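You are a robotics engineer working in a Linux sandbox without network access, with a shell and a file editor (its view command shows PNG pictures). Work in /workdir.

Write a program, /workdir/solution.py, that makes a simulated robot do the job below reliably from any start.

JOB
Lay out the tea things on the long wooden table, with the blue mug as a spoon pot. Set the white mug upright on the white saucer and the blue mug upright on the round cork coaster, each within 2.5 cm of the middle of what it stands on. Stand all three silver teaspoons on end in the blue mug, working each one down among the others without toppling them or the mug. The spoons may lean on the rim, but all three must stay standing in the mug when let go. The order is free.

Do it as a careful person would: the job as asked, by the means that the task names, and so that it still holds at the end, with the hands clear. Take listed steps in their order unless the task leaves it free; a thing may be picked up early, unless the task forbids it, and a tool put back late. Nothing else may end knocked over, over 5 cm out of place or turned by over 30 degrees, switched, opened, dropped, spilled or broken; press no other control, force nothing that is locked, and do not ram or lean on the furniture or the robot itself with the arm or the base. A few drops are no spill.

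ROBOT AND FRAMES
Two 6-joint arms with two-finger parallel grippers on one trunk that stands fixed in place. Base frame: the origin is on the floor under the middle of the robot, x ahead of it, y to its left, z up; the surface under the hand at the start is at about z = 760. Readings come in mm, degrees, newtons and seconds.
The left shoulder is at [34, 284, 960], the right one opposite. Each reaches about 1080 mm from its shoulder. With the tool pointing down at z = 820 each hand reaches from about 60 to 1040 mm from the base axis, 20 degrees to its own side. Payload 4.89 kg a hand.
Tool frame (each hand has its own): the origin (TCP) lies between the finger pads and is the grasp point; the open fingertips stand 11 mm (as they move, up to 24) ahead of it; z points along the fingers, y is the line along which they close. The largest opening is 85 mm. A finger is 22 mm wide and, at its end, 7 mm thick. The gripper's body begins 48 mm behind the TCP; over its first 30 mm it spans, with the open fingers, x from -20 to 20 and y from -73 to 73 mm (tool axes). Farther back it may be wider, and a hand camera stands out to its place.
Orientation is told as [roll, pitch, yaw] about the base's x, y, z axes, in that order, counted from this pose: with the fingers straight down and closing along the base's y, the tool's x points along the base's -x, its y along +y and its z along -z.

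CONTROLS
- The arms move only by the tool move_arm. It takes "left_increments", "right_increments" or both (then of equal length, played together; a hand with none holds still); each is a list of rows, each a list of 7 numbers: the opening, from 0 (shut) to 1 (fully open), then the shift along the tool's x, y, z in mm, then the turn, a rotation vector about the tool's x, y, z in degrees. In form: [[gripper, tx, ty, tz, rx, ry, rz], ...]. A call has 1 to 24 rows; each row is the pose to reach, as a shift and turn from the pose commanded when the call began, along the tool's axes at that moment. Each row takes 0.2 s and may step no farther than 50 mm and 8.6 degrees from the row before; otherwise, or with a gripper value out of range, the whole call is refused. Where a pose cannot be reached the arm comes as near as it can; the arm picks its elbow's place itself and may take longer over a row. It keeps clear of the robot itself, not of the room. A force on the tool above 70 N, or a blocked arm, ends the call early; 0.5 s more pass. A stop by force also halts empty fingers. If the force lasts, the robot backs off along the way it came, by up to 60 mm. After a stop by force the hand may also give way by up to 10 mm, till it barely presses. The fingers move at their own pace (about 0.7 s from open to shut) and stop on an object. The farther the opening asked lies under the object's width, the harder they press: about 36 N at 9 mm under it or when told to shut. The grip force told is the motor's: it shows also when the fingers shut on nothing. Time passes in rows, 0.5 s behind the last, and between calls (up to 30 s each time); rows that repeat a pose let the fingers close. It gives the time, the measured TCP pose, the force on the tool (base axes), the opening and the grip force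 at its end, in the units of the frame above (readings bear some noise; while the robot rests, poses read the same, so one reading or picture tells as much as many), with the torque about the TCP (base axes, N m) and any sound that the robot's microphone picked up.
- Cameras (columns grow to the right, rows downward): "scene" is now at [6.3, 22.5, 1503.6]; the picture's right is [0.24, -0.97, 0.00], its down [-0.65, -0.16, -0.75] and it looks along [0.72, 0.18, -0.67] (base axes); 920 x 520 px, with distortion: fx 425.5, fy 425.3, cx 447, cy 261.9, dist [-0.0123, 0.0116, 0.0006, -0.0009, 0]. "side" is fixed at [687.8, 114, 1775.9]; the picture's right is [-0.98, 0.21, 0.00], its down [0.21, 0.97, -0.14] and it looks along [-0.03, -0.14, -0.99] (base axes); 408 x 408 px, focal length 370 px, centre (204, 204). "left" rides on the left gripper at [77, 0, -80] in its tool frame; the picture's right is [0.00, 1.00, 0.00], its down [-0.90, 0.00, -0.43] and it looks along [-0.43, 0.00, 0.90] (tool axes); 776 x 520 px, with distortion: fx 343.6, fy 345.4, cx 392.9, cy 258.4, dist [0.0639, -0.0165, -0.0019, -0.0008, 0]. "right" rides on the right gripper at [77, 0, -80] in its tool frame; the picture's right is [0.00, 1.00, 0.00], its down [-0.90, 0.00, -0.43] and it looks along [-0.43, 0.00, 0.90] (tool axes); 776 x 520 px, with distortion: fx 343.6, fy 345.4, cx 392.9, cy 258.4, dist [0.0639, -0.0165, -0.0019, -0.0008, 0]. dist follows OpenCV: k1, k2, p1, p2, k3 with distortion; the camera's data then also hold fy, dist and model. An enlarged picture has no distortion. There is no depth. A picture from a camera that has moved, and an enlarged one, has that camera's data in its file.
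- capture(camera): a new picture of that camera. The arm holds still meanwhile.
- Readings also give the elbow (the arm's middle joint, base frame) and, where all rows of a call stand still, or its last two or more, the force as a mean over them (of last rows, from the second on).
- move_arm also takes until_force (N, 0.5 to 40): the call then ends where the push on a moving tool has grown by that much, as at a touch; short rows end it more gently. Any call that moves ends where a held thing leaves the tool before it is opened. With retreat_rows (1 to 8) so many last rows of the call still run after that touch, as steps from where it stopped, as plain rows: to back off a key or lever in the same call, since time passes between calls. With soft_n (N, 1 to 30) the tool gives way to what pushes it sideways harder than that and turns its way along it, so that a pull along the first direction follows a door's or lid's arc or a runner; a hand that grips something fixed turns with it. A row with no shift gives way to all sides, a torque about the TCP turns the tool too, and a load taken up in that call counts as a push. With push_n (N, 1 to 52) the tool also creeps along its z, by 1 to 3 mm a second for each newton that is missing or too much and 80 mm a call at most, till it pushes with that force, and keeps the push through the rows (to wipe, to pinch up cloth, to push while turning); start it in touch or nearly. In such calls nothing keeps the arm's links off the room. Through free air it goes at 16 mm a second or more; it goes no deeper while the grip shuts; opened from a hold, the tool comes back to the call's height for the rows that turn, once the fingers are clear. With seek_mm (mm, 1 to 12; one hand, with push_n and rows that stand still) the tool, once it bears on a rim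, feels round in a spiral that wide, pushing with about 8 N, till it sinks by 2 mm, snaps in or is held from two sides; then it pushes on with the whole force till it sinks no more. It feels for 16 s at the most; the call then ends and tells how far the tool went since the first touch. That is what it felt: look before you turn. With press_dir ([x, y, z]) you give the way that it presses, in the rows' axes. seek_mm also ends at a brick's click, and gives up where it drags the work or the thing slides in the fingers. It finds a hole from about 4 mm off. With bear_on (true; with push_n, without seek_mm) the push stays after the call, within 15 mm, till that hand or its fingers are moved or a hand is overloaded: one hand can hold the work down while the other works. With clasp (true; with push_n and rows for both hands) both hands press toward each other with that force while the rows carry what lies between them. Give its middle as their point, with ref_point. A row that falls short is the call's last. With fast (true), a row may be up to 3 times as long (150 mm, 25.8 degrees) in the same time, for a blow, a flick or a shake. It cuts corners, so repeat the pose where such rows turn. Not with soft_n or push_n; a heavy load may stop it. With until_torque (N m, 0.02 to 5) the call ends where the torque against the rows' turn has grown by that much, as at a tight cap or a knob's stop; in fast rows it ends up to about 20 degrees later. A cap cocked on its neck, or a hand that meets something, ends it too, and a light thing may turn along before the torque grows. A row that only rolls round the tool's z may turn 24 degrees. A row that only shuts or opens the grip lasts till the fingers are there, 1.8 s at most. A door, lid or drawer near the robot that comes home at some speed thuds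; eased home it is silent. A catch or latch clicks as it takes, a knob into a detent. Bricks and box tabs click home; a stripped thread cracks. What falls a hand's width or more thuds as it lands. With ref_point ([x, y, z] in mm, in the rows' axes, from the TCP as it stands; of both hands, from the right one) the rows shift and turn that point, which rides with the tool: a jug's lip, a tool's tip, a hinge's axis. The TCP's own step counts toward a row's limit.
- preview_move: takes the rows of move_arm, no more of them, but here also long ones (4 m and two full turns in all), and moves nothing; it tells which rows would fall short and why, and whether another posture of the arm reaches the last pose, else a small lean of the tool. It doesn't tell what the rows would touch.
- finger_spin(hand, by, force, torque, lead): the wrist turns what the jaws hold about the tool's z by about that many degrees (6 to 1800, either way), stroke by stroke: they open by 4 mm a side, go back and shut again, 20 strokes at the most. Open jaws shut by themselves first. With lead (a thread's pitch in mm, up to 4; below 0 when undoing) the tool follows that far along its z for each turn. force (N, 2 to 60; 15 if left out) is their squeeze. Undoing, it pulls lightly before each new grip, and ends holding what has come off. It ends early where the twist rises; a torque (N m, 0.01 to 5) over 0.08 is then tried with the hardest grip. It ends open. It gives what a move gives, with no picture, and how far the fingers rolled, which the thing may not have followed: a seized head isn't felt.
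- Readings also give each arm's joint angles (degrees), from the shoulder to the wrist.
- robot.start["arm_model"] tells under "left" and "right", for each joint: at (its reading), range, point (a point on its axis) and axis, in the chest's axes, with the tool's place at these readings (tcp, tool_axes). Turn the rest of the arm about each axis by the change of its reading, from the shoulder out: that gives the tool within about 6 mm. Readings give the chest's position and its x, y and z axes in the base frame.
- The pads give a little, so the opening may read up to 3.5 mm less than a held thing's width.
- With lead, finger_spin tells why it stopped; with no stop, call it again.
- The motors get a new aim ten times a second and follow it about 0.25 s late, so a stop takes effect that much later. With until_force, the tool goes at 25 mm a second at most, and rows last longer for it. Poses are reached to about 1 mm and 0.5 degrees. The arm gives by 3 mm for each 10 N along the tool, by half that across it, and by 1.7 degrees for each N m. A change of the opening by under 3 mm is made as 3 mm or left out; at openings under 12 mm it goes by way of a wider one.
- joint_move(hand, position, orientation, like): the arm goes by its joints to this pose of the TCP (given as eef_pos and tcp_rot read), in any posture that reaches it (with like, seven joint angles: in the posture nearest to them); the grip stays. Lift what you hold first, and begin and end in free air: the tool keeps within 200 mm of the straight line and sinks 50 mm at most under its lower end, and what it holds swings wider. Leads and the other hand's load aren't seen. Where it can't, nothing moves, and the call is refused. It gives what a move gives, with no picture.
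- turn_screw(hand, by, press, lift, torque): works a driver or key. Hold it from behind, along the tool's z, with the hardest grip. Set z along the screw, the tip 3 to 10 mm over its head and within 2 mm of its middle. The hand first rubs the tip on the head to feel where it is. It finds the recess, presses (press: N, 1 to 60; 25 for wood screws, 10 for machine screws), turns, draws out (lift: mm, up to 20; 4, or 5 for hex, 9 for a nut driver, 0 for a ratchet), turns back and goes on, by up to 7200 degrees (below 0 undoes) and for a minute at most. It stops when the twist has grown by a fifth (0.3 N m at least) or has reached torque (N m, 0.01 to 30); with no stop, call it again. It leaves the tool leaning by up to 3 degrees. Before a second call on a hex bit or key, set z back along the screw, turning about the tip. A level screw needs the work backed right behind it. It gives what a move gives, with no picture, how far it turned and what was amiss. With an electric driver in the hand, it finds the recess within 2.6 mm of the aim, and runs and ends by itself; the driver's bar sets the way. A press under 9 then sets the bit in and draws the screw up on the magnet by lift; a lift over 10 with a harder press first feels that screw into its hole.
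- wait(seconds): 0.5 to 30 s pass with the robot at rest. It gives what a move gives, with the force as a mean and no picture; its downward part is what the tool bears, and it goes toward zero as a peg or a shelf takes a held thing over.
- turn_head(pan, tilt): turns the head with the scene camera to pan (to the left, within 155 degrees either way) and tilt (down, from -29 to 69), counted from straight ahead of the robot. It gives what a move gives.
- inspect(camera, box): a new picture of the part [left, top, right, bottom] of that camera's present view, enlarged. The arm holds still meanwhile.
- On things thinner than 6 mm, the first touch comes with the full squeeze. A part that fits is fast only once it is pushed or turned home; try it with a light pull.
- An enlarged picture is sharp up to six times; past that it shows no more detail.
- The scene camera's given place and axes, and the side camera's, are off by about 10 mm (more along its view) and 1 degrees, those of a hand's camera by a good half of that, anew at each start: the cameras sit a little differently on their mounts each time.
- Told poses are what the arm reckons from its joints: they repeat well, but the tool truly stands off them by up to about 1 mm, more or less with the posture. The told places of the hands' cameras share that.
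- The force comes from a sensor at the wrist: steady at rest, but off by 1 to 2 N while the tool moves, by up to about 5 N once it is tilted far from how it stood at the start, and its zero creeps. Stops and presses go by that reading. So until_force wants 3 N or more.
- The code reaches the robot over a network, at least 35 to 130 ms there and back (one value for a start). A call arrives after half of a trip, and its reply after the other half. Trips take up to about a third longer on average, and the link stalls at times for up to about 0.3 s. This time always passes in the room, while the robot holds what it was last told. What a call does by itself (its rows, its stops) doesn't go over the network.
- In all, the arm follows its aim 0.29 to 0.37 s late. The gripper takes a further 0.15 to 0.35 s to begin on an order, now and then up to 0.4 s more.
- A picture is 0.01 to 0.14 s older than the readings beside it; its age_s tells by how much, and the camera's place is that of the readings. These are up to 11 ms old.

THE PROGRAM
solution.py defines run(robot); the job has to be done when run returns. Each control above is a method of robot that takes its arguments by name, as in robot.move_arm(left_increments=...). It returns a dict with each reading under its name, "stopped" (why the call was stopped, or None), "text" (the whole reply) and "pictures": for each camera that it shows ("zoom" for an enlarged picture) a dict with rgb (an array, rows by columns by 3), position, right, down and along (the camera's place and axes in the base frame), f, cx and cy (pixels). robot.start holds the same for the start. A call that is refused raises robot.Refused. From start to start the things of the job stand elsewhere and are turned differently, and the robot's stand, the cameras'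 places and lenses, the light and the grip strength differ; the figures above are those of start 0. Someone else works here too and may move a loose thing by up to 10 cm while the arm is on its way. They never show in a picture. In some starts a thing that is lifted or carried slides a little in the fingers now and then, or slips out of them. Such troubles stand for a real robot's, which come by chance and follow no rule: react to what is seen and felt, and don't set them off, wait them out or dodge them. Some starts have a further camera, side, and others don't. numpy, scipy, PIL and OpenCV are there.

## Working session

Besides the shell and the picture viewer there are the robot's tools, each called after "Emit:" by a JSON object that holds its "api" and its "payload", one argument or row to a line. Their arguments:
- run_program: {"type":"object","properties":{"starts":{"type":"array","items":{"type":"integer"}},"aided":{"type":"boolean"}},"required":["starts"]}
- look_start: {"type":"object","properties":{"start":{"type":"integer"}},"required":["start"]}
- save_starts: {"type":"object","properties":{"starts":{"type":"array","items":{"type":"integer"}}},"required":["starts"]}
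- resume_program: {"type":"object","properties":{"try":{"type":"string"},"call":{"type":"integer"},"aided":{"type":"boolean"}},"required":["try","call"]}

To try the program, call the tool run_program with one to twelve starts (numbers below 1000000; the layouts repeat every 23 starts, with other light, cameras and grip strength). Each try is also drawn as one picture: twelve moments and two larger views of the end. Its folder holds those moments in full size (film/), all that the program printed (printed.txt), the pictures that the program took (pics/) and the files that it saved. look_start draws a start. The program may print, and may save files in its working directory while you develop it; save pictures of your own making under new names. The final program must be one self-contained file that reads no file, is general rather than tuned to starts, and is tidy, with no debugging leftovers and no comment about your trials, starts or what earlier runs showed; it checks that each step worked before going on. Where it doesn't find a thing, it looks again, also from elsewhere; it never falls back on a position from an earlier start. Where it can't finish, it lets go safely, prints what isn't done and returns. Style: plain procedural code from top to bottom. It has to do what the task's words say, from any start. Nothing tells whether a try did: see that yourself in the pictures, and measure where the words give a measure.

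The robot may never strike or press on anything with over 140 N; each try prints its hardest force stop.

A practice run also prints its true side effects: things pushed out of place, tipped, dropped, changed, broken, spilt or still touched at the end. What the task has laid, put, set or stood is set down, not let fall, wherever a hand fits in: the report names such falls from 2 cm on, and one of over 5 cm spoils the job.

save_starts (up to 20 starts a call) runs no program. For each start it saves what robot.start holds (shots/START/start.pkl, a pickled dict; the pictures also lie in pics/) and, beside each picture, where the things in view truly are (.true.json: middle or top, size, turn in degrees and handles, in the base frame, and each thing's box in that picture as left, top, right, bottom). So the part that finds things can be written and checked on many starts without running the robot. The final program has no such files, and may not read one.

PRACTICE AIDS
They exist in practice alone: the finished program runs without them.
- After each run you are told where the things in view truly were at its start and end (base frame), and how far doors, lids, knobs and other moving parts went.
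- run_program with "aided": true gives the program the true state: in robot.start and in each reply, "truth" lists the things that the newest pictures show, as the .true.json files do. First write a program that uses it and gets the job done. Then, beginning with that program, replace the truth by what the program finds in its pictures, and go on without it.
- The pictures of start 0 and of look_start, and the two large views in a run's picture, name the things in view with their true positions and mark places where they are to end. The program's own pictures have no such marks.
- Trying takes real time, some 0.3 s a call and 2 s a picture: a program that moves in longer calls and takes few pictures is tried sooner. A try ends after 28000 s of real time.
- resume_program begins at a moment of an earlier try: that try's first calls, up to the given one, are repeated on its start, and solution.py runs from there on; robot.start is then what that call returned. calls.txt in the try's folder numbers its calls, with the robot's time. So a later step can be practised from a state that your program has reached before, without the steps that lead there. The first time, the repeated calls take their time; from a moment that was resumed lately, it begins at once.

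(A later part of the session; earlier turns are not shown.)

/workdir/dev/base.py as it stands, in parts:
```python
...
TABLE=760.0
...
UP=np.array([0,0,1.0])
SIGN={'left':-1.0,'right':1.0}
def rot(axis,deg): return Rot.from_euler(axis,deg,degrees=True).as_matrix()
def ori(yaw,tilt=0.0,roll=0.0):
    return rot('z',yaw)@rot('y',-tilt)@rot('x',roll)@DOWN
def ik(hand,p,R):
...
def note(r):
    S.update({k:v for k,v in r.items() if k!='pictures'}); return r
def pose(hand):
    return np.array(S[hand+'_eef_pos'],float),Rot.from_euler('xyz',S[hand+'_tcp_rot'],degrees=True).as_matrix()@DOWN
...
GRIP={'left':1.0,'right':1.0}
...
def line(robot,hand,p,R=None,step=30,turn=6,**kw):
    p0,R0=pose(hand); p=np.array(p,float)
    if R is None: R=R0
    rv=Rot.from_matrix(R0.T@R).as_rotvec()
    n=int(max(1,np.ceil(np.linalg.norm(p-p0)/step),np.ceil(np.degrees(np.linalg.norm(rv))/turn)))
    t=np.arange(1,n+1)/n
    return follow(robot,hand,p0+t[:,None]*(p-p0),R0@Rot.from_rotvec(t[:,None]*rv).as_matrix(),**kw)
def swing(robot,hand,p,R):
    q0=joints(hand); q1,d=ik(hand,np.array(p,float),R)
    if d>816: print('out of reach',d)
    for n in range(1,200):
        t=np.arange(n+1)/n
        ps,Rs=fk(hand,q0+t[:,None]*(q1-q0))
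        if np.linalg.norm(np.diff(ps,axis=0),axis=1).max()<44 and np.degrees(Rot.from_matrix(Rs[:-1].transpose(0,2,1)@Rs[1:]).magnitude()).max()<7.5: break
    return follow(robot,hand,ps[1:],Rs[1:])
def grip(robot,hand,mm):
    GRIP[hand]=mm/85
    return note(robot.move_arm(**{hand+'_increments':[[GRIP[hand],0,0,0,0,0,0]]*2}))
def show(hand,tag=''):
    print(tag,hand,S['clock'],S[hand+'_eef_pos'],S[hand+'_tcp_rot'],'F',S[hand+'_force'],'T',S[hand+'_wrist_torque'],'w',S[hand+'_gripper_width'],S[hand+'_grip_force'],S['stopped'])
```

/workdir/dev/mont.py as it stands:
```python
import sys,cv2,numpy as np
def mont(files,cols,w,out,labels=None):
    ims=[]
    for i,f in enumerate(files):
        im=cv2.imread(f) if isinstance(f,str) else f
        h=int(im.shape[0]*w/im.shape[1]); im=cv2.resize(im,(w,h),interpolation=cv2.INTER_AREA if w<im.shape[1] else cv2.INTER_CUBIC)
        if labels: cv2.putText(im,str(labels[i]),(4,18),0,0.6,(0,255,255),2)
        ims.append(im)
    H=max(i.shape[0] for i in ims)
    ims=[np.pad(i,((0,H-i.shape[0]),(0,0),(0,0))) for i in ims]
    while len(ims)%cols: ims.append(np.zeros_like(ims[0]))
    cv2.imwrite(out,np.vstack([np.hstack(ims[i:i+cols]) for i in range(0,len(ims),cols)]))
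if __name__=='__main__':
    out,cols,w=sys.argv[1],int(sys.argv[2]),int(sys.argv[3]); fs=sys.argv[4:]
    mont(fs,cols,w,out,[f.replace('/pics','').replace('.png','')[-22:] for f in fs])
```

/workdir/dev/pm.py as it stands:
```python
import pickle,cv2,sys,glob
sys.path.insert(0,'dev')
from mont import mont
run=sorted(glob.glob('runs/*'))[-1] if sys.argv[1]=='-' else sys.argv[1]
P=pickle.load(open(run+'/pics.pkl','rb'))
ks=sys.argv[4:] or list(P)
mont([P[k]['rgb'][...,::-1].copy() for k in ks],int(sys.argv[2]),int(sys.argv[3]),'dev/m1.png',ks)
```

```bash
cd /workdir; r=$(ls -d runs/* | tail -1); echo $r; head -c 3500 $r/printed.txt; tail -3 $r/calls.txt | cut -c1-200; python3 dev/pm.py - 3 560
```

```text
runs/004_start0
 right 14.6 [844.2, -195.1, 1070.2] [0.2, -24.8, -60.1] F [-0.3, -0.9, -0.3] T [0.12, -0.07, 0.06] w 36.4 0.0 None
 right 16.5 [844.2, -196.4, 900.2] [-0.2, -25.3, -60.0] F [-0.2, -0.5, -0.4] T [0.05, -0.04, 0.02] w 36.4 0.1 None
    pre [('mug', [547.0, -42.0, 807.0], -120.0, 0, [760.0, 855.0]), ('mug', [870.0, -160.0, 807.0], 110.0, 0, [760.0, 855.0]), ('teaspoon', [890.0, 222.0, 767.0], -90.0, 0, [760.0, 774.0]), ('teaspoon', [580.0, 60.0, 767.0], -4.0, 0, [760.0, 774.0]), ('teaspoon', [763.0, 305.0, 767.0], -155.0, 0, [760.0, 774.0])]
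down right 19.3 [844.0, -195.5, 849.5] [0.0, -24.8, -60.1] F [0.6, -0.8, 0.0] T [0.1, 0.08, 0.01] w 36.4 0.1 None
shut right 21.0 [844.0, -195.4, 849.9] [0.1, -24.6, -60.1] F [0.3, -0.7, 1.0] T [0.19, 0.06, 0.02] w 7.9 36.2 None
    shut [('mug', [547.0, -42.0, 807.0], -120.0, 0, [760.0, 855.0]), ('mug', [872.0, -164.0, 808.0], 105.0, 0, [760.0, 855.0]), ('teaspoon', [890.0, 222.0, 767.0], -90.0, 0, [760.0, 774.0]), ('teaspoon', [580.0, 60.0, 767.0], -4.0, 0, [760.0, 774.0]), ('teaspoon', [763.0, 305.0, 767.0], -155.0, 0, [760.0, 774.0])]
lift right 23.8 [843.4, -195.3, 884.4] [-0.2, -25.5, -59.9] F [-0.3, -0.9, -3.4] T [0.04, 0.04, 0.04] w 7.9 35.7 None
    lift [('mug', [547.0, -42.0, 807.0], -120.0, 0, [760.0, 855.0]), ('mug', [871.0, -164.0, 842.0], 105.0, 1, [793.0, 890.0]), ('teaspoon', [890.0, 222.0, 767.0], -90.0, 0, [760.0, 774.0]), ('teaspoon', [580.0, 60.0, 767.0], -4.0, 0, [760.0, 774.0]), ('teaspoon', [763.0, 305.0, 767.0], -155.0, 0, [760.0, 774.0])]
    lift_s [('mug', [547.0, -42.0, 807.0], -120.0, 0, [760.0, 855.0]), ('mug', [871.0, -164.0, 842.0], 105.0, 1, [793.0, 890.0]), ('teaspoon', [890.0, 222.0, 767.0], -90.0, 0, [760.0, 774.0]), ('teaspoon', [580.0, 60.0, 767.0], -4.0, 0, [760.0, 774.0]), ('teaspoon', [763.0, 305.0, 767.0], -155.0, 0, [760.0, 774.0])]
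(array([ 15.06241889,  60.26353281,  50.28796386, 135.47000398,
        87.91541005,  -4.4769454 ]), np.float64(739.7163554652375))
over right 28.7 [919.1, -40.8, 885.4] [0.5, -25.1, 20.0] F [0.5, 1.1, -2.6] T [-0.24, 0.06, -0.02] w 7.9 35.9 None
    over_s [('mug', [547.0, -42.0, 807.0], -120.0, 0, [760.0, 855.0]), ('mug', [893.0, -8.0, 843.0], -175.0, 1, [795.0, 891.0]), ('teaspoon', [890.0, 222.0, 767.0], -90.0, 0, [760.0, 774.0]), ('teaspoon', [580.0, 60.0, 767.0], -4.0, 0, [760.0, 774.0]), ('teaspoon', [763.0, 305.0, 767.0], -155.0, 0, [760.0, 774.0])]
near right 29.9 [919.8, -40.6, 864.8] [-0.4, -25.0, 20.4] F [0.6, 0.8, -1.6] T [-0.24, 0.11, -0.02] w 7.9 35.6 None
touch right 32.0 [919.9, -40.7, 856.2] [0.0, -25.0, 19.7] F [0.8, 2.7, -1.3] T [-0.41, 0.19, -0.1] w 7.9 35.6 stopped in row 7 (right hand): the force on the tool changed by as much as was asked; the commanded pose now lies on the row's line, as far along as the tool got
clock: 32.0
left_eef_pos: [401.0, 399.9, 1199.8]
left_tcp_rot: [0.0, 0.0, 0.0]
left_force: [0.8, -0.6, -0.3]
left_wrist_torque: [0.1, 0.11, 0.02]
left_gripper_width: 85.3
left_grip_force: 0.1
left_joint angles: [-19.7, -23.2, 0.0, 99.8, 76.6, 90.0, -19.8]
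left_elbow: [-94.9, 357.0, 1350.9]
right_eef
 right 33.1 [920.1, -40.8, 856.4] [-0.1, -25.1, 19.7] F [1.0, 2.6, -1.7] T [-0.44, 0.2, -0.11] w 7.9 36.2 None
open right 34.6 [920.1, -40.8, 856.4] [-0.1, -25.1, 19.7] F [0.6, 2.3, 1.1] T [-0.31, 0.15, -0.09] w 30.2 0.0 None
    after [('mug', [547.0, -42.0, 807.0], -120.0, 0, [760.0, 855.0]), ('mug', [894.0, -8.0, 813.0], -176.0, 0, [766.0, 861.0]), ('teaspoon', [890.0, 222.0, 767.0], -90.0, 0, [760.24 35.8 s capture
25 38.1 s move_arm
26 42.0 s move_arm
```

View /workdir/dev/m1.png

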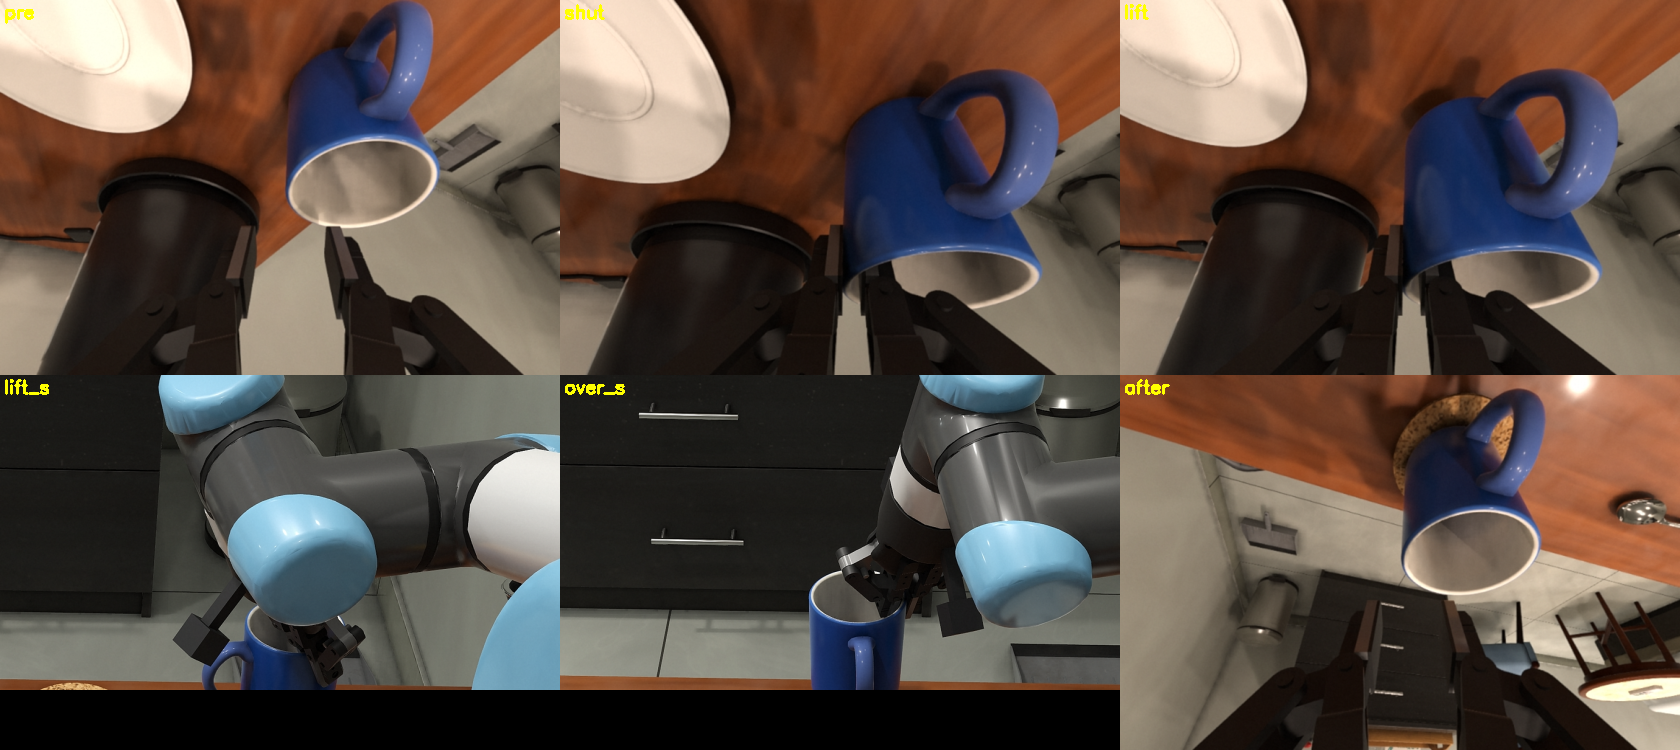

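```bash
cd /workdir
cat > dev/e3.py <<'E'
def d2(a): return np.array([np.cos(np.radians(a)),np.sin(np.radians(a)),0])
def run(robot):
    note(robot.start); pics={}
    def cap(c,name,box=None):
        r=note(robot.capture(camera=c) if box is None else robot.inspect(camera=c,box=box))
        k=c if box is None else 'zoom'
        pics[name]=dict(r['pictures'][k],pose=pose(c) if c!='scene' else None)
        print('   ',name,[(t['centre'],t['yaw'],t['tilt'],t['foot_top_z']) for t in r.get('truth',[]) if t['name'] in('mug','teaspoon') and 'centre' in t and t['centre'][2] not in (767,807)])
    GRIP['right']=30/85
    swing(robot,'right',[770,-215,960],ori(60,25))
    h='left'; M=np.array([912,-7,773.])
    for i,(c,yaw,flip,al,A) in enumerate([((890,222),-90,1,30,-90),((580,60),-4,0,15,20),((763,305),-155,0,0,-35)]):
        c=np.array([*c,TABLE]); d=d2(yaw)
        R=ori(yaw+180,-al) if flip else ori(yaw,al)
        a=np.radians(al); s=20
        g=c-(70-s)*d+UP*(24*np.cos(a)+11*np.sin(a))-d*(24*np.sin(a)-(6*np.cos(a) if al else 0))
        print(ik(h,g,R))
        swing(robot,h,g+[0,0,200],R); grip(robot,h,28)
        line(robot,h,g+[0,0,10],R)
        line(robot,h,g-[0,0,8],R,step=2,until_force=3); show(h,'touch'); print(g)
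        p,_=pose(h); line(robot,h,p+[0,0,1.5],R)
        grip(robot,h,0); show(h,'shut'); g,R=pose(h)
        Rs=rot('z',yaw); rel=Rs.T@R; off=Rs.T@(g-(c+70*d+9*UP))
        line(robot,h,g+[0,0,40],R); show(h,'lift'); cap(h,f'lift{i}')
        line(robot,h,g+[0,0,200],R)
        Rs=rot('z',A+180)@rot('y',90-15); R=Rs@rel; g=M+8*d2(A)+Rs@off
        print(ik(h,g+[0,0,115],R))
        swing(robot,h,g+[0,0,115],R); show(h,'above'); cap(h,f'above{i}')
        line(robot,h,g+[0,0,15],R,step=5,until_force=3); show(h,'in')
        line(robot,h,g-[0,0,8],R,step=2,until_force=3); show(h,'touch'); print(g); cap('right',f'in{i}',[230,150,530,350])
        grip(robot,h,25); cap('right',f'rel{i}',[230,150,530,350])
        p,_=pose(h); line(robot,h,p-40*R[:,2]+[0,0,10],R); line(robot,h,p-60*R[:,2]+[0,0,130],R)
    cap('right','end',[230,150,530,350])
    pickle.dump(pics,open('pics.pkl','wb'))
E
cat dev/base.py dev/e3.py > solution.py
```

```text
(no output)
```

Emit:
{"api": "resume_program", "payload": {
  "try": "runs/004_start0",
  "call": 26,
  "aided": true
}}

```text
start 0: the program ran to its end; ended at 153 s after 58 calls; force stops 0; side effects: none; picture: runs/005_start0/film.png
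truly, at the start (base frame, mm): mug middle [547.0, -42.0, 807.0], turned -120.0 degrees; saucer top [700.0, -215.0, 766.0], turned -90.0 degrees; mug middle [870.0, -160.0, 807.0], turned 110.0 degrees; coaster top [907.0, -6.0, 766.0], turned -70.0 degrees; teaspoon middle [890.0, 222.0, 767.0], turned -90.0 degrees; mug top [876.0, -177.0, 767.0], turned 110.0 degrees; teaspoon middle [580.0, 60.0, 767.0], turned -4.0 degrees; teaspoon middle [763.0, 305.0, 767.0], turned -155.0 degrees; lid middle [540.0, -340.0, 970.0], turned -80.0 degrees; grey remote minus key middle [570.0, 232.0, 783.0], slid to -0.0 (shut 0.0, open 1.0); grey remote plus key middle [590.0, 233.0, 783.0], slid to -0.0 (shut 0.0, open 1.0); grey remote light key middle [551.0, 231.0, 783.0], slid to -0.0 (shut 0.0, open 1.0); grey remote swing key middle [570.0, 250.0, 783.0], slid to -0.0 (shut 0.0, open 1.0); grey remote mode key middle [590.0, 251.0, 783.0], slid to -0.0 (shut 0.0, open 1.0); grey remote turbo key middle [551.0, 249.0, 783.0], slid to -0.0 (shut 0.0, open 1.0); grey remote fan key middle [569.0, 267.0, 783.0], slid to -0.0 (shut 0.0, open 1.0)
truly, at the end (base frame, mm): mug middle [547.0, -42.0, 807.0], turned -120.0 degrees; saucer top [700.0, -215.0, 766.0], turned -90.0 degrees; mug middle [894.0, -8.0, 813.0], turned -176.0 degrees; coaster top [907.0, -6.0, 766.0], turned -70.0 degrees; teaspoon middle [893.0, 221.0, 767.0], turned -93.0 degrees; mug top [912.0, -7.0, 773.0], turned -176.0 degrees; teaspoon middle [581.0, 61.0, 767.0], turned -5.0 degrees; teaspoon middle [933.0, -21.0, 839.0], turned 144.0 degrees; kettle lid middle [810.0, -396.0, 975.0], turned to -0.0 degrees (shut 0.0, open 82.0); saucer middle [700.0, -215.0, 770.0], turned -90.0 degrees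; tea bag middle [750.0, -81.0, 768.0]; kettle middle [810.0, -424.0, 874.0], turned -90.0 degrees; tea bag tray middle [750.0, -50.0, 770.0], turned -92.0 degrees; lid middle [540.0, -340.0, 970.0], turned -80.0 degrees; kettle base middle [810.0, -392.0, 771.0], turned -90.0 degrees; tea bag middle [750.0, -19.0, 768.0]
truly, parts that move: grey remote minus key slides from 0 (shut) to 1 (open) mm: -0 at the start, -0 to -0 on the way, -0 at the end; grey remote plus key slides from 0 (shut) to 1 (open) mm: -0 at the start, -0 to -0 on the way, -0 at the end; grey remote light key slides from 0 (shut) to 1 (open) mm: -0 at the start, -0 to -0 on the way, -0 at the end; grey remote swing key slides from 0 (shut) to 1 (open) mm: -0 at the start, -0 to -0 on the way, -0 at the end; grey remote mode key slides from 0 (shut) to 1 (open) mm: -0 at the start, -0 to -0 on the way, -0 at the end; grey remote turbo key slides from 0 (shut) to 1 (open) mm: -0 at the start, -0 to -0 on the way, -0 at the end; grey remote fan key slides from 0 (shut) to 1 (open) mm: -0 at the start, -0 to -0 on the way, -0 at the end; kettle lid turns from 0 (shut) to 82 (open) degrees: -0 at the start, -0 to -0 on the way, -0 at the end
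09))
above left 101.3 [931.1, -0.3, 1009.4] [-0.5, 60.1, -160.7] F [1.4, 0.4, -1.4] T [-0.02, 0.01, 0.05] w 0.0 29.0 None
    above1 [([894.0, -8.0, 813.0], -176.0, 0, [766.0, 861.0])]
in left 106.2 [931.0, 1.0, 909.1] [-0.3, 60.2, -160.5] F [2.0, 0.5, -1.2] T [0.01, 0.08, 0.07] w 0.0 28.8 None
touch left 109.3 [931.0, -0.0, 886.3] [-1.6, 59.9, -161.6] F [1.4, 0.6, -1.9] T [0.0, -0.05, 0.03] w 0.0 28.6 None
[9.31104983e+02 2.97929227e-01 8.94415585e+02]
    in1 [([894.0, -8.0, 813.0], -176.0, 0, [766.0, 861.0])]
    rel1 [([894.0, -8.0, 813.0], -176.0, 0, [766.0, 861.0])]
(array([  -3.08458034,   48.09327883,   75.67120923,  123.76448806,
         90.        , -158.08458034]), np.float64(645.5627807091736))
touch left 124.5 [807.7, 326.2, 783.8] [-0.2, -0.2, -155.2] F [0.6, -0.3, 0.2] T [0.05, 0.09, 0.01] w 28.1 0.1 stopped in row 8 (left hand): the force on the tool changed by as much as was asked; the commanded pose now lies on the row's line, as far along as the tool got
[808.31538935 326.13091309 784.        ]
shut left 126.9 [807.8, 326.2, 785.5] [0.4, 0.1, -154.7] F [0.4, 0.2, 0.4] T [-0.04, 0.05, 0.02] w 8.3 36.2 None
lift left 128.0 [807.9, 326.2, 825.5] [0.4, 0.1, -154.7] F [0.8, 0.3, -1.4] T [-0.03, 0.09, -0.01] w 8.3 36.6 None
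    lift2 [([894.0, -8.0, 813.0], -176.0, 0, [766.0, 861.0]), ([763.0, 305.0, 809.0], -155.0, 1, [800.0, 817.0])]
(array([ 13.7499899 ,  59.9681899 ,  60.51710329, 194.51143321,
        69.09960232, 174.57552179]), np.float64(705.8880609663697))
above left 140.3 [930.4, -20.6, 1008.0] [0.4, 75.1, 144.9] F [4.7, 2.0, -1.7] T [-0.35, 0.21, -0.48] w 8.3 35.9 None
    above2 [([894.0, -8.0, 813.0], -176.0, 0, [766.0, 861.0]), ([933.0, -22.0, 956.0], 142.0, 73, [887.0, 1025.0])]
in left 145.3 [931.2, -19.8, 907.9] [1.7, 75.4, 146.1] F [4.4, 1.7, -1.2] T [-0.31, 0.24, -0.4] w 8.3 35.8 None
touch left 148.2 [930.8, -19.6, 890.8] [2.8, 75.0, 147.7] F [5.2, 1.9, -0.6] T [-0.31, 0.23, -0.49] w 8.3 35.6 stopped in row 11 (left hand): the force on the tool changed by as much as was asked; the commanded pose now lies on the row's line, as far along as the tool got
[931.00721777 -19.96665906 892.75863062]
    in2 [([894.0, -8.0, 813.0], -176.0, 0, [766.0, 861.0]), ([933.0, -21.0, 839.0], 144.0, 72, [770.0, 908.0])]
    rel2 [([894.0, -8.0, 813.0], -176.0, 0, [766.0, 861.0]), ([933.0, -21.0, 839.0], 144.0, 72, [770.0, 908.0])]
    end [([894.0, -8.0, 813.0], -176.0, 0, [766.0, 861.0]), ([933.0, -21.0, 839.0], 144.0, 72, [770.0, 908.0])]
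```

```bash
cd /workdir; r=$(ls -d runs/* | tail -1); echo $r; head -c 2500 $r/printed.txt; python3 dev/pm.py - 4 480
```

```text
runs/005_start0
(array([ -7.89416428,  59.67483608,  56.15882337, 111.29985438,
        60.3129895 ,  80.90368587]), np.float64(721.0032169232468))
touch left 55.5 [890.5, 278.4, 786.2] [0.1, 30.4, 90.1] F [2.4, 0.8, 0.4] T [-0.14, 0.35, -0.1] w 28.4 0.1 stopped in row 8 (left hand): the force on the tool changed by as much as was asked; the commanded pose now lies on the row's line, as far along as the tool got
[890.         278.80384758 786.28460969]
shut left 57.9 [890.6, 278.4, 788.4] [0.0, 29.9, 90.0] F [2.0, 1.0, 3.2] T [-0.16, 0.34, -0.08] w 0.0 26.7 None
lift left 59.0 [890.6, 278.6, 827.4] [0.0, 29.8, 90.1] F [2.3, 1.0, -0.5] T [-0.24, 0.36, -0.08] w 0.0 26.2 None
    lift0 [([894.0, -8.0, 813.0], -176.0, 0, [766.0, 861.0])]
(array([  9.45014124,  70.52794177,   9.48166489,  89.36579489,
        45.6750517 , -76.73173777]), np.float64(814.2093981768585))
above left 67.5 [911.3, -28.9, 1014.8] [-0.2, -45.2, -89.8] F [3.0, 0.8, -0.4] T [-0.21, 0.4, -0.2] w 0.0 25.9 None
    above0 [([894.0, -8.0, 813.0], -176.0, 0, [766.0, 861.0])]
in left 72.3 [911.0, -29.1, 915.9] [0.4, -45.2, -90.2] F [2.7, 1.1, 0.1] T [-0.21, 0.35, -0.15] w 0.0 26.8 None
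touch left 75.4 [911.6, -29.2, 892.1] [0.4, -45.2, -90.2] F [3.0, 0.9, 0.0] T [-0.19, 0.39, -0.18] w 0.0 26.6 None
[911.4        -28.97576627 900.11411392]
    in0 [([894.0, -8.0, 813.0], -176.0, 0, [766.0, 861.0])]
    rel0 [([894.0, -8.0, 813.0], -176.0, 0, [766.0, 861.0])]
(array([ 26.43583346,  30.31784382, 117.32497916, 161.55321409,
        95.66880125,  21.74373525]), np.float64(425.8378778592759))
touch left 90.2 [529.7, 63.7, 785.9] [-0.4, -14.9, -3.7] F [0.6, 0.9, -0.2] T [-0.12, 0.14, 0.0] w 28.1 0.0 stopped in row 8 (left hand): the force on the tool changed by as much as was asked; the commanded pose now lies on the row's line, as far along as the tool got
[529.70670897  63.5168495  786.02922933]
shut left 92.8 [529.6, 63.2, 788.4] [0.1, -14.9, -4.4] F [0.3, 0.5, 2.3] T [-0.09, 0.14, 0.01] w 0.0 25.4 None
lift left 93.8 [529.2, 63.5, 826.4] [0.1, -14.9, -4.4] F [0.8, 0.1, -1.0] T [-0.02, 0.14, 0.02] w 0.0 28.5 stopped in row 2 (left hand): the held thing left the tool; the commanded pose is now the measured one
    lift1 [([894.0, -8.0, 813.0], -176.0, 0, [766.0, 861.0])]
(array([  26.85538666,   63.2126668 ,   41.26837923,  154.41931272,
        129.23820413, -152.37827477]), np.float64(764.6774077602109))
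above left 101.3 [931.1, -0.3, 1009.4] [-0.5, 60.1, -160.7] F [1.4, 0.4, -1.4] T [-0.02, 0.01, 0.05] w 0.0 29
```

View /workdir/dev/m1.png

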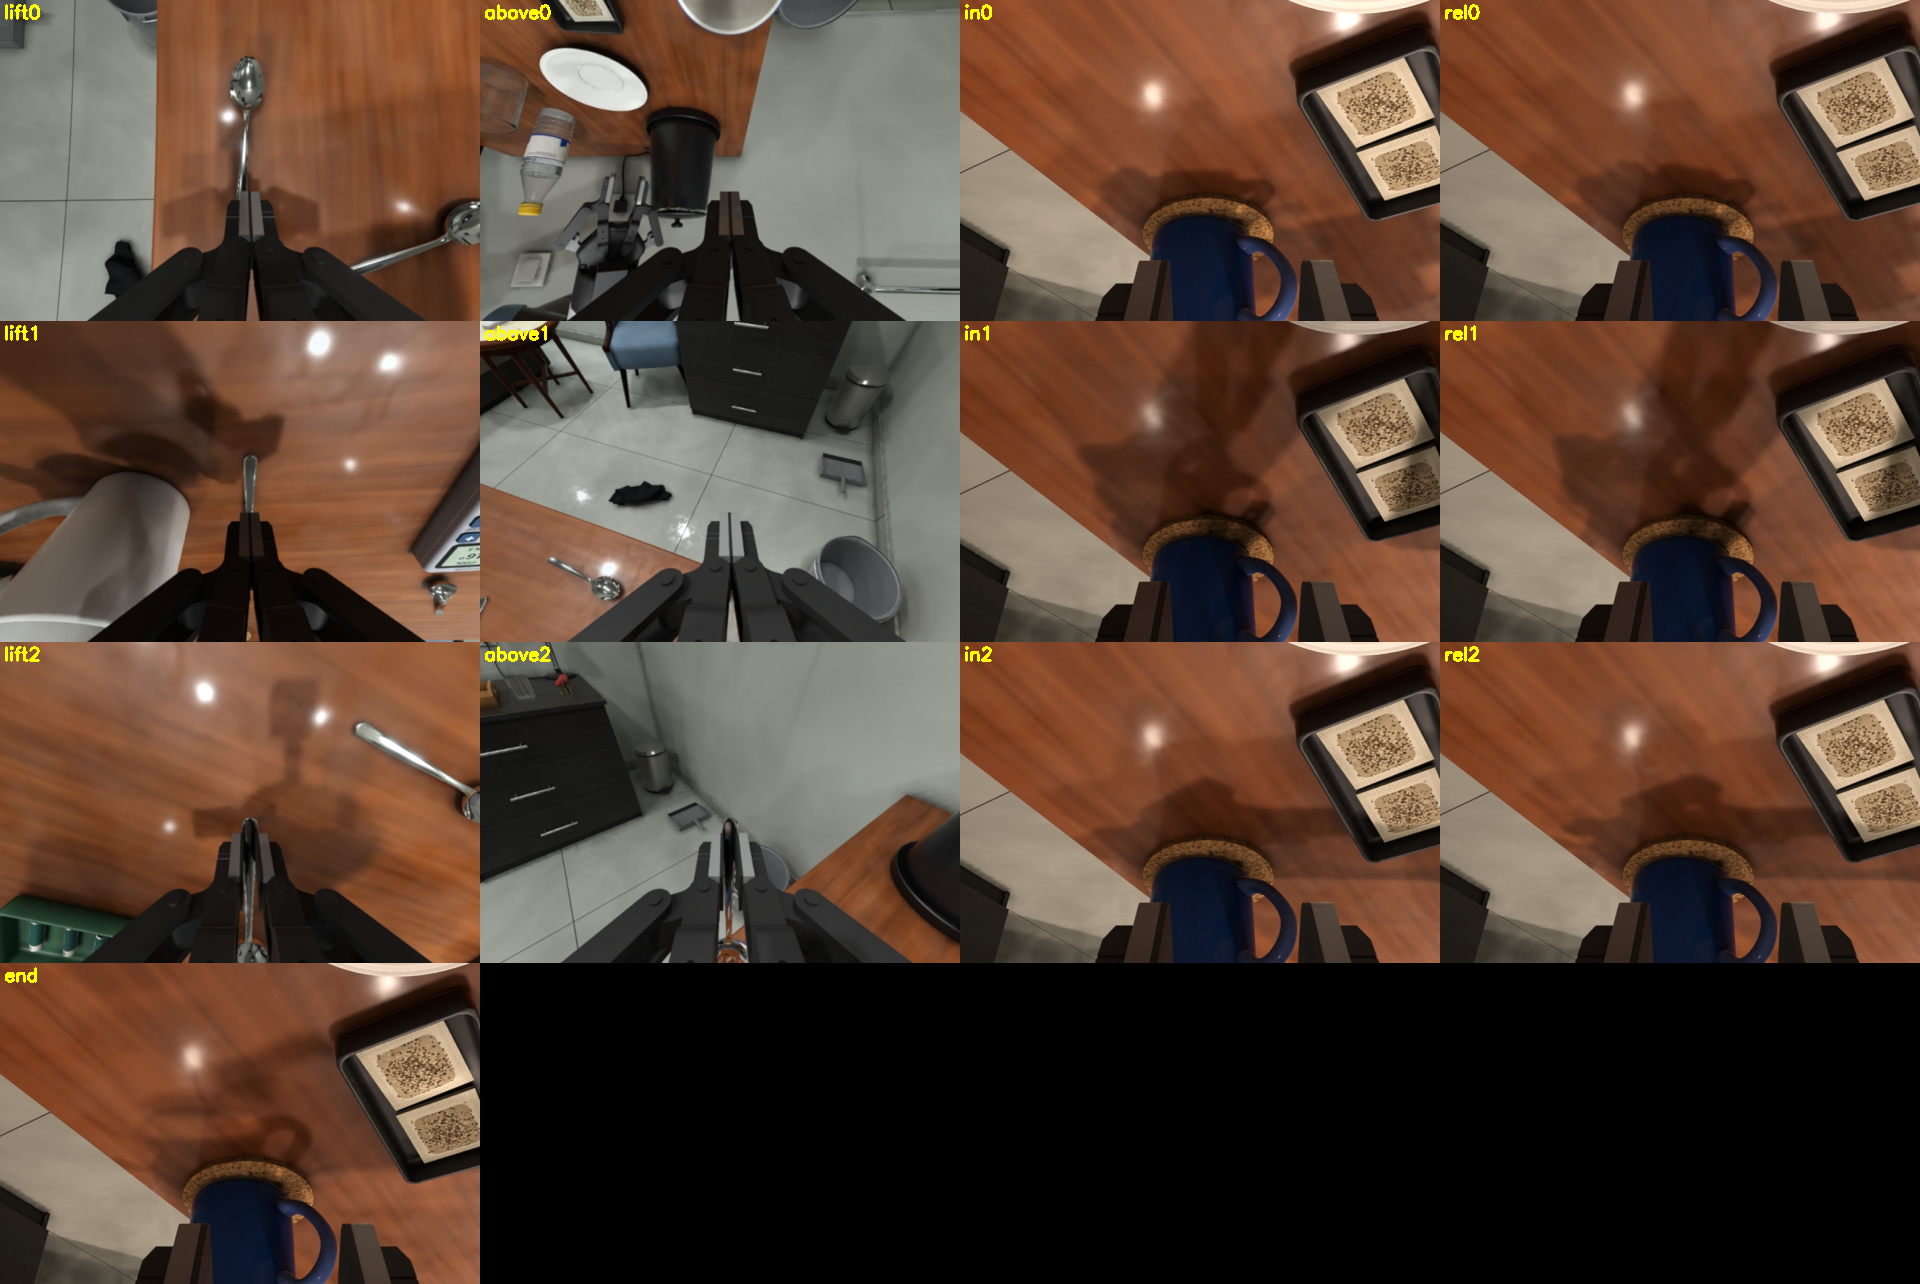

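```bash
cd /workdir
cat > dev/vis.py <<'E'
def project(pic,X):
    d=np.asarray(X,float)-pic['position']
    z=d@pic['along']; zz=np.maximum(z,1e-3)
    x,y=d@pic['right']/zz,d@pic['down']/zz
    k1,k2,p1,p2,k3=pic.get('dist',np.zeros(5))
    r2=x*x+y*y; rr=np.minimum(r2,2.2); g=1+rr*(k1+rr*(k2+rr*k3))
    u=pic['f']*(x*g+2*p1*x*y+p2*(rr+2*x*x))+pic['cx']
    v=pic.get('fy',pic['f'])*(y*g+p1*(rr+2*y*y)+2*p2*x*y)+pic['cy']
    return np.where(z>1,u,-1e4),np.where(z>1,v,-1e4)
def sample(pic,X,im=None):
    u,v=project(pic,X)
    return cv2.remap(pic['rgb'] if im is None else im,u.astype(np.float32),v.astype(np.float32),cv2.INTER_LINEAR)
E
python3 - <<'E'
exec(open('dev/base.py').read()); exec(open('dev/vis.py').read())
P=pickle.load(open('runs/003_start0/pics.pkl','rb'))
d=np.array([np.cos(np.radians(-4)),np.sin(np.radians(-4)),0]); n=np.cross(UP,d); c=np.array([580,60,760.])
a=np.arange(-90,90,.125); b=np.arange(30,-20,-.125)
X=c+a[None,:,None]*d+b[:,None,None]*UP
s1=sample(P['Ez'],X)
X=c+a[None,:,None]*d+(b-5)[:,None,None]*n+6*UP
s2=sample(P['Cz'],X)
im=np.vstack([s1,s2])[...,::-1].copy()
im[::80,:,1]=255; im[:,::80,1]=255
cv2.imwrite('dev/m1.png',im)
E
```

```text
(no output)
```

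View /workdir/dev/m1.png

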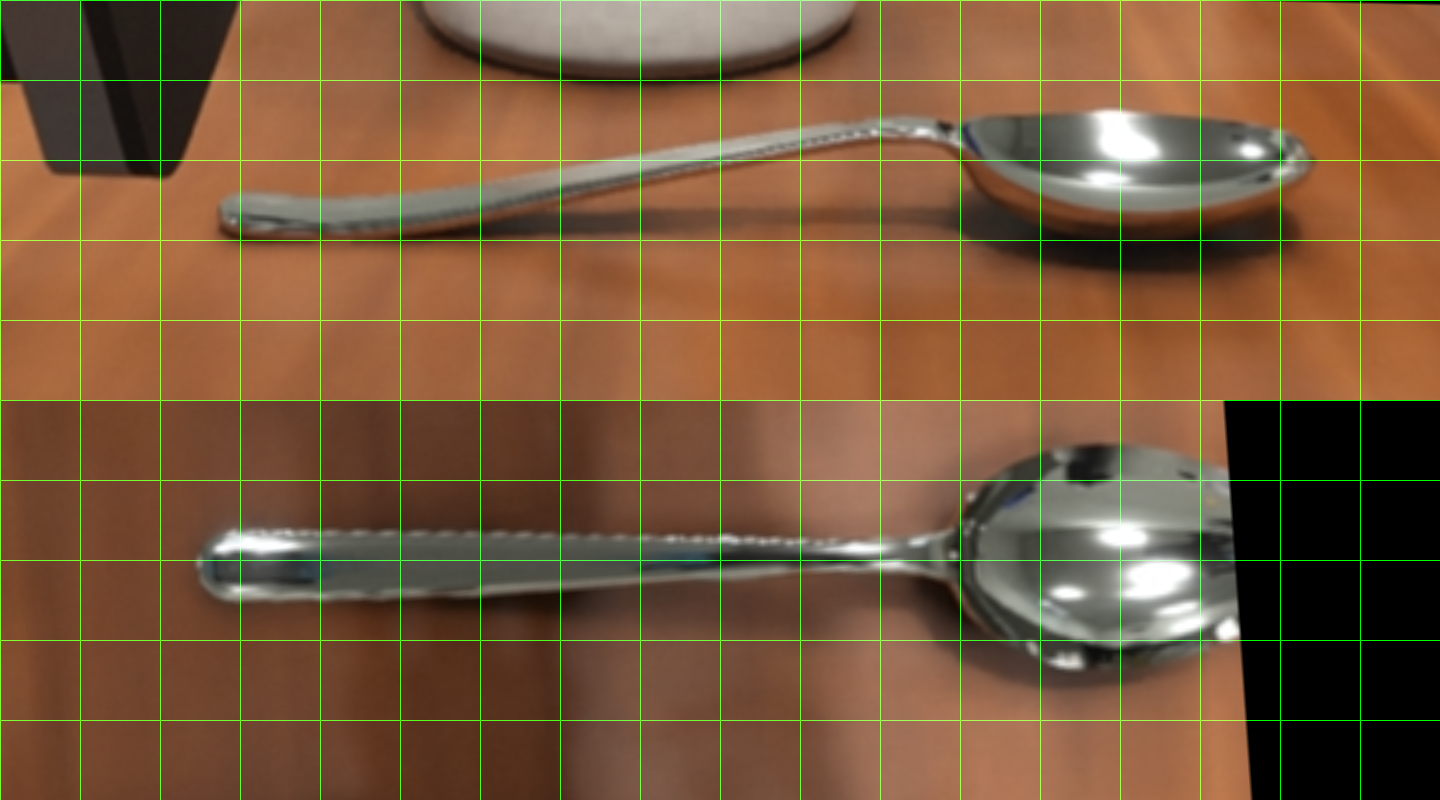

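```bash
cd /workdir
cat > dev/e4.py <<'E'
def run(robot):
    note(robot.start); pics={}
    def cap(c,name,box=None):
        r=note(robot.capture(camera=c) if box is None else robot.inspect(camera=c,box=box))
        k=c if box is None else 'zoom'
        pics[name]=dict(r['pictures'][k],camera=c,state={a:b for a,b in r.items() if a not in('pictures','text')})
    for h in SIGN:
        p,R=pose(h); r=line(robot,h,[p[0],p[1],1150])
        swing(robot,h,[400,-400*SIGN[h],1200],ori(0))
    note(robot.turn_head(pan=0,tilt=50)); cap('scene','head'); cap('scene','headz',[220,120,680,380])
    for h in SIGN:
        s=SIGN[h]
        for i,(x,y,yaw) in enumerate([(450,-130,0),(660,-80,-80),(750,-130,0),(740,-230,80),(760,-200,150),(520,-280,90)]):
            swing(robot,h,[x,y*s,1150],ori(yaw*s)); cap(h,f'{h}{i}')
        swing(robot,h,[400,-400*SIGN[h],1200],ori(0))
    pickle.dump(pics,open('pics.pkl','wb'))
E
cat dev/base.py dev/e4.py > solution.py; df -h . | tail -1
```

```text
/dev/vda        252G  1.7G   80G   3% /
```

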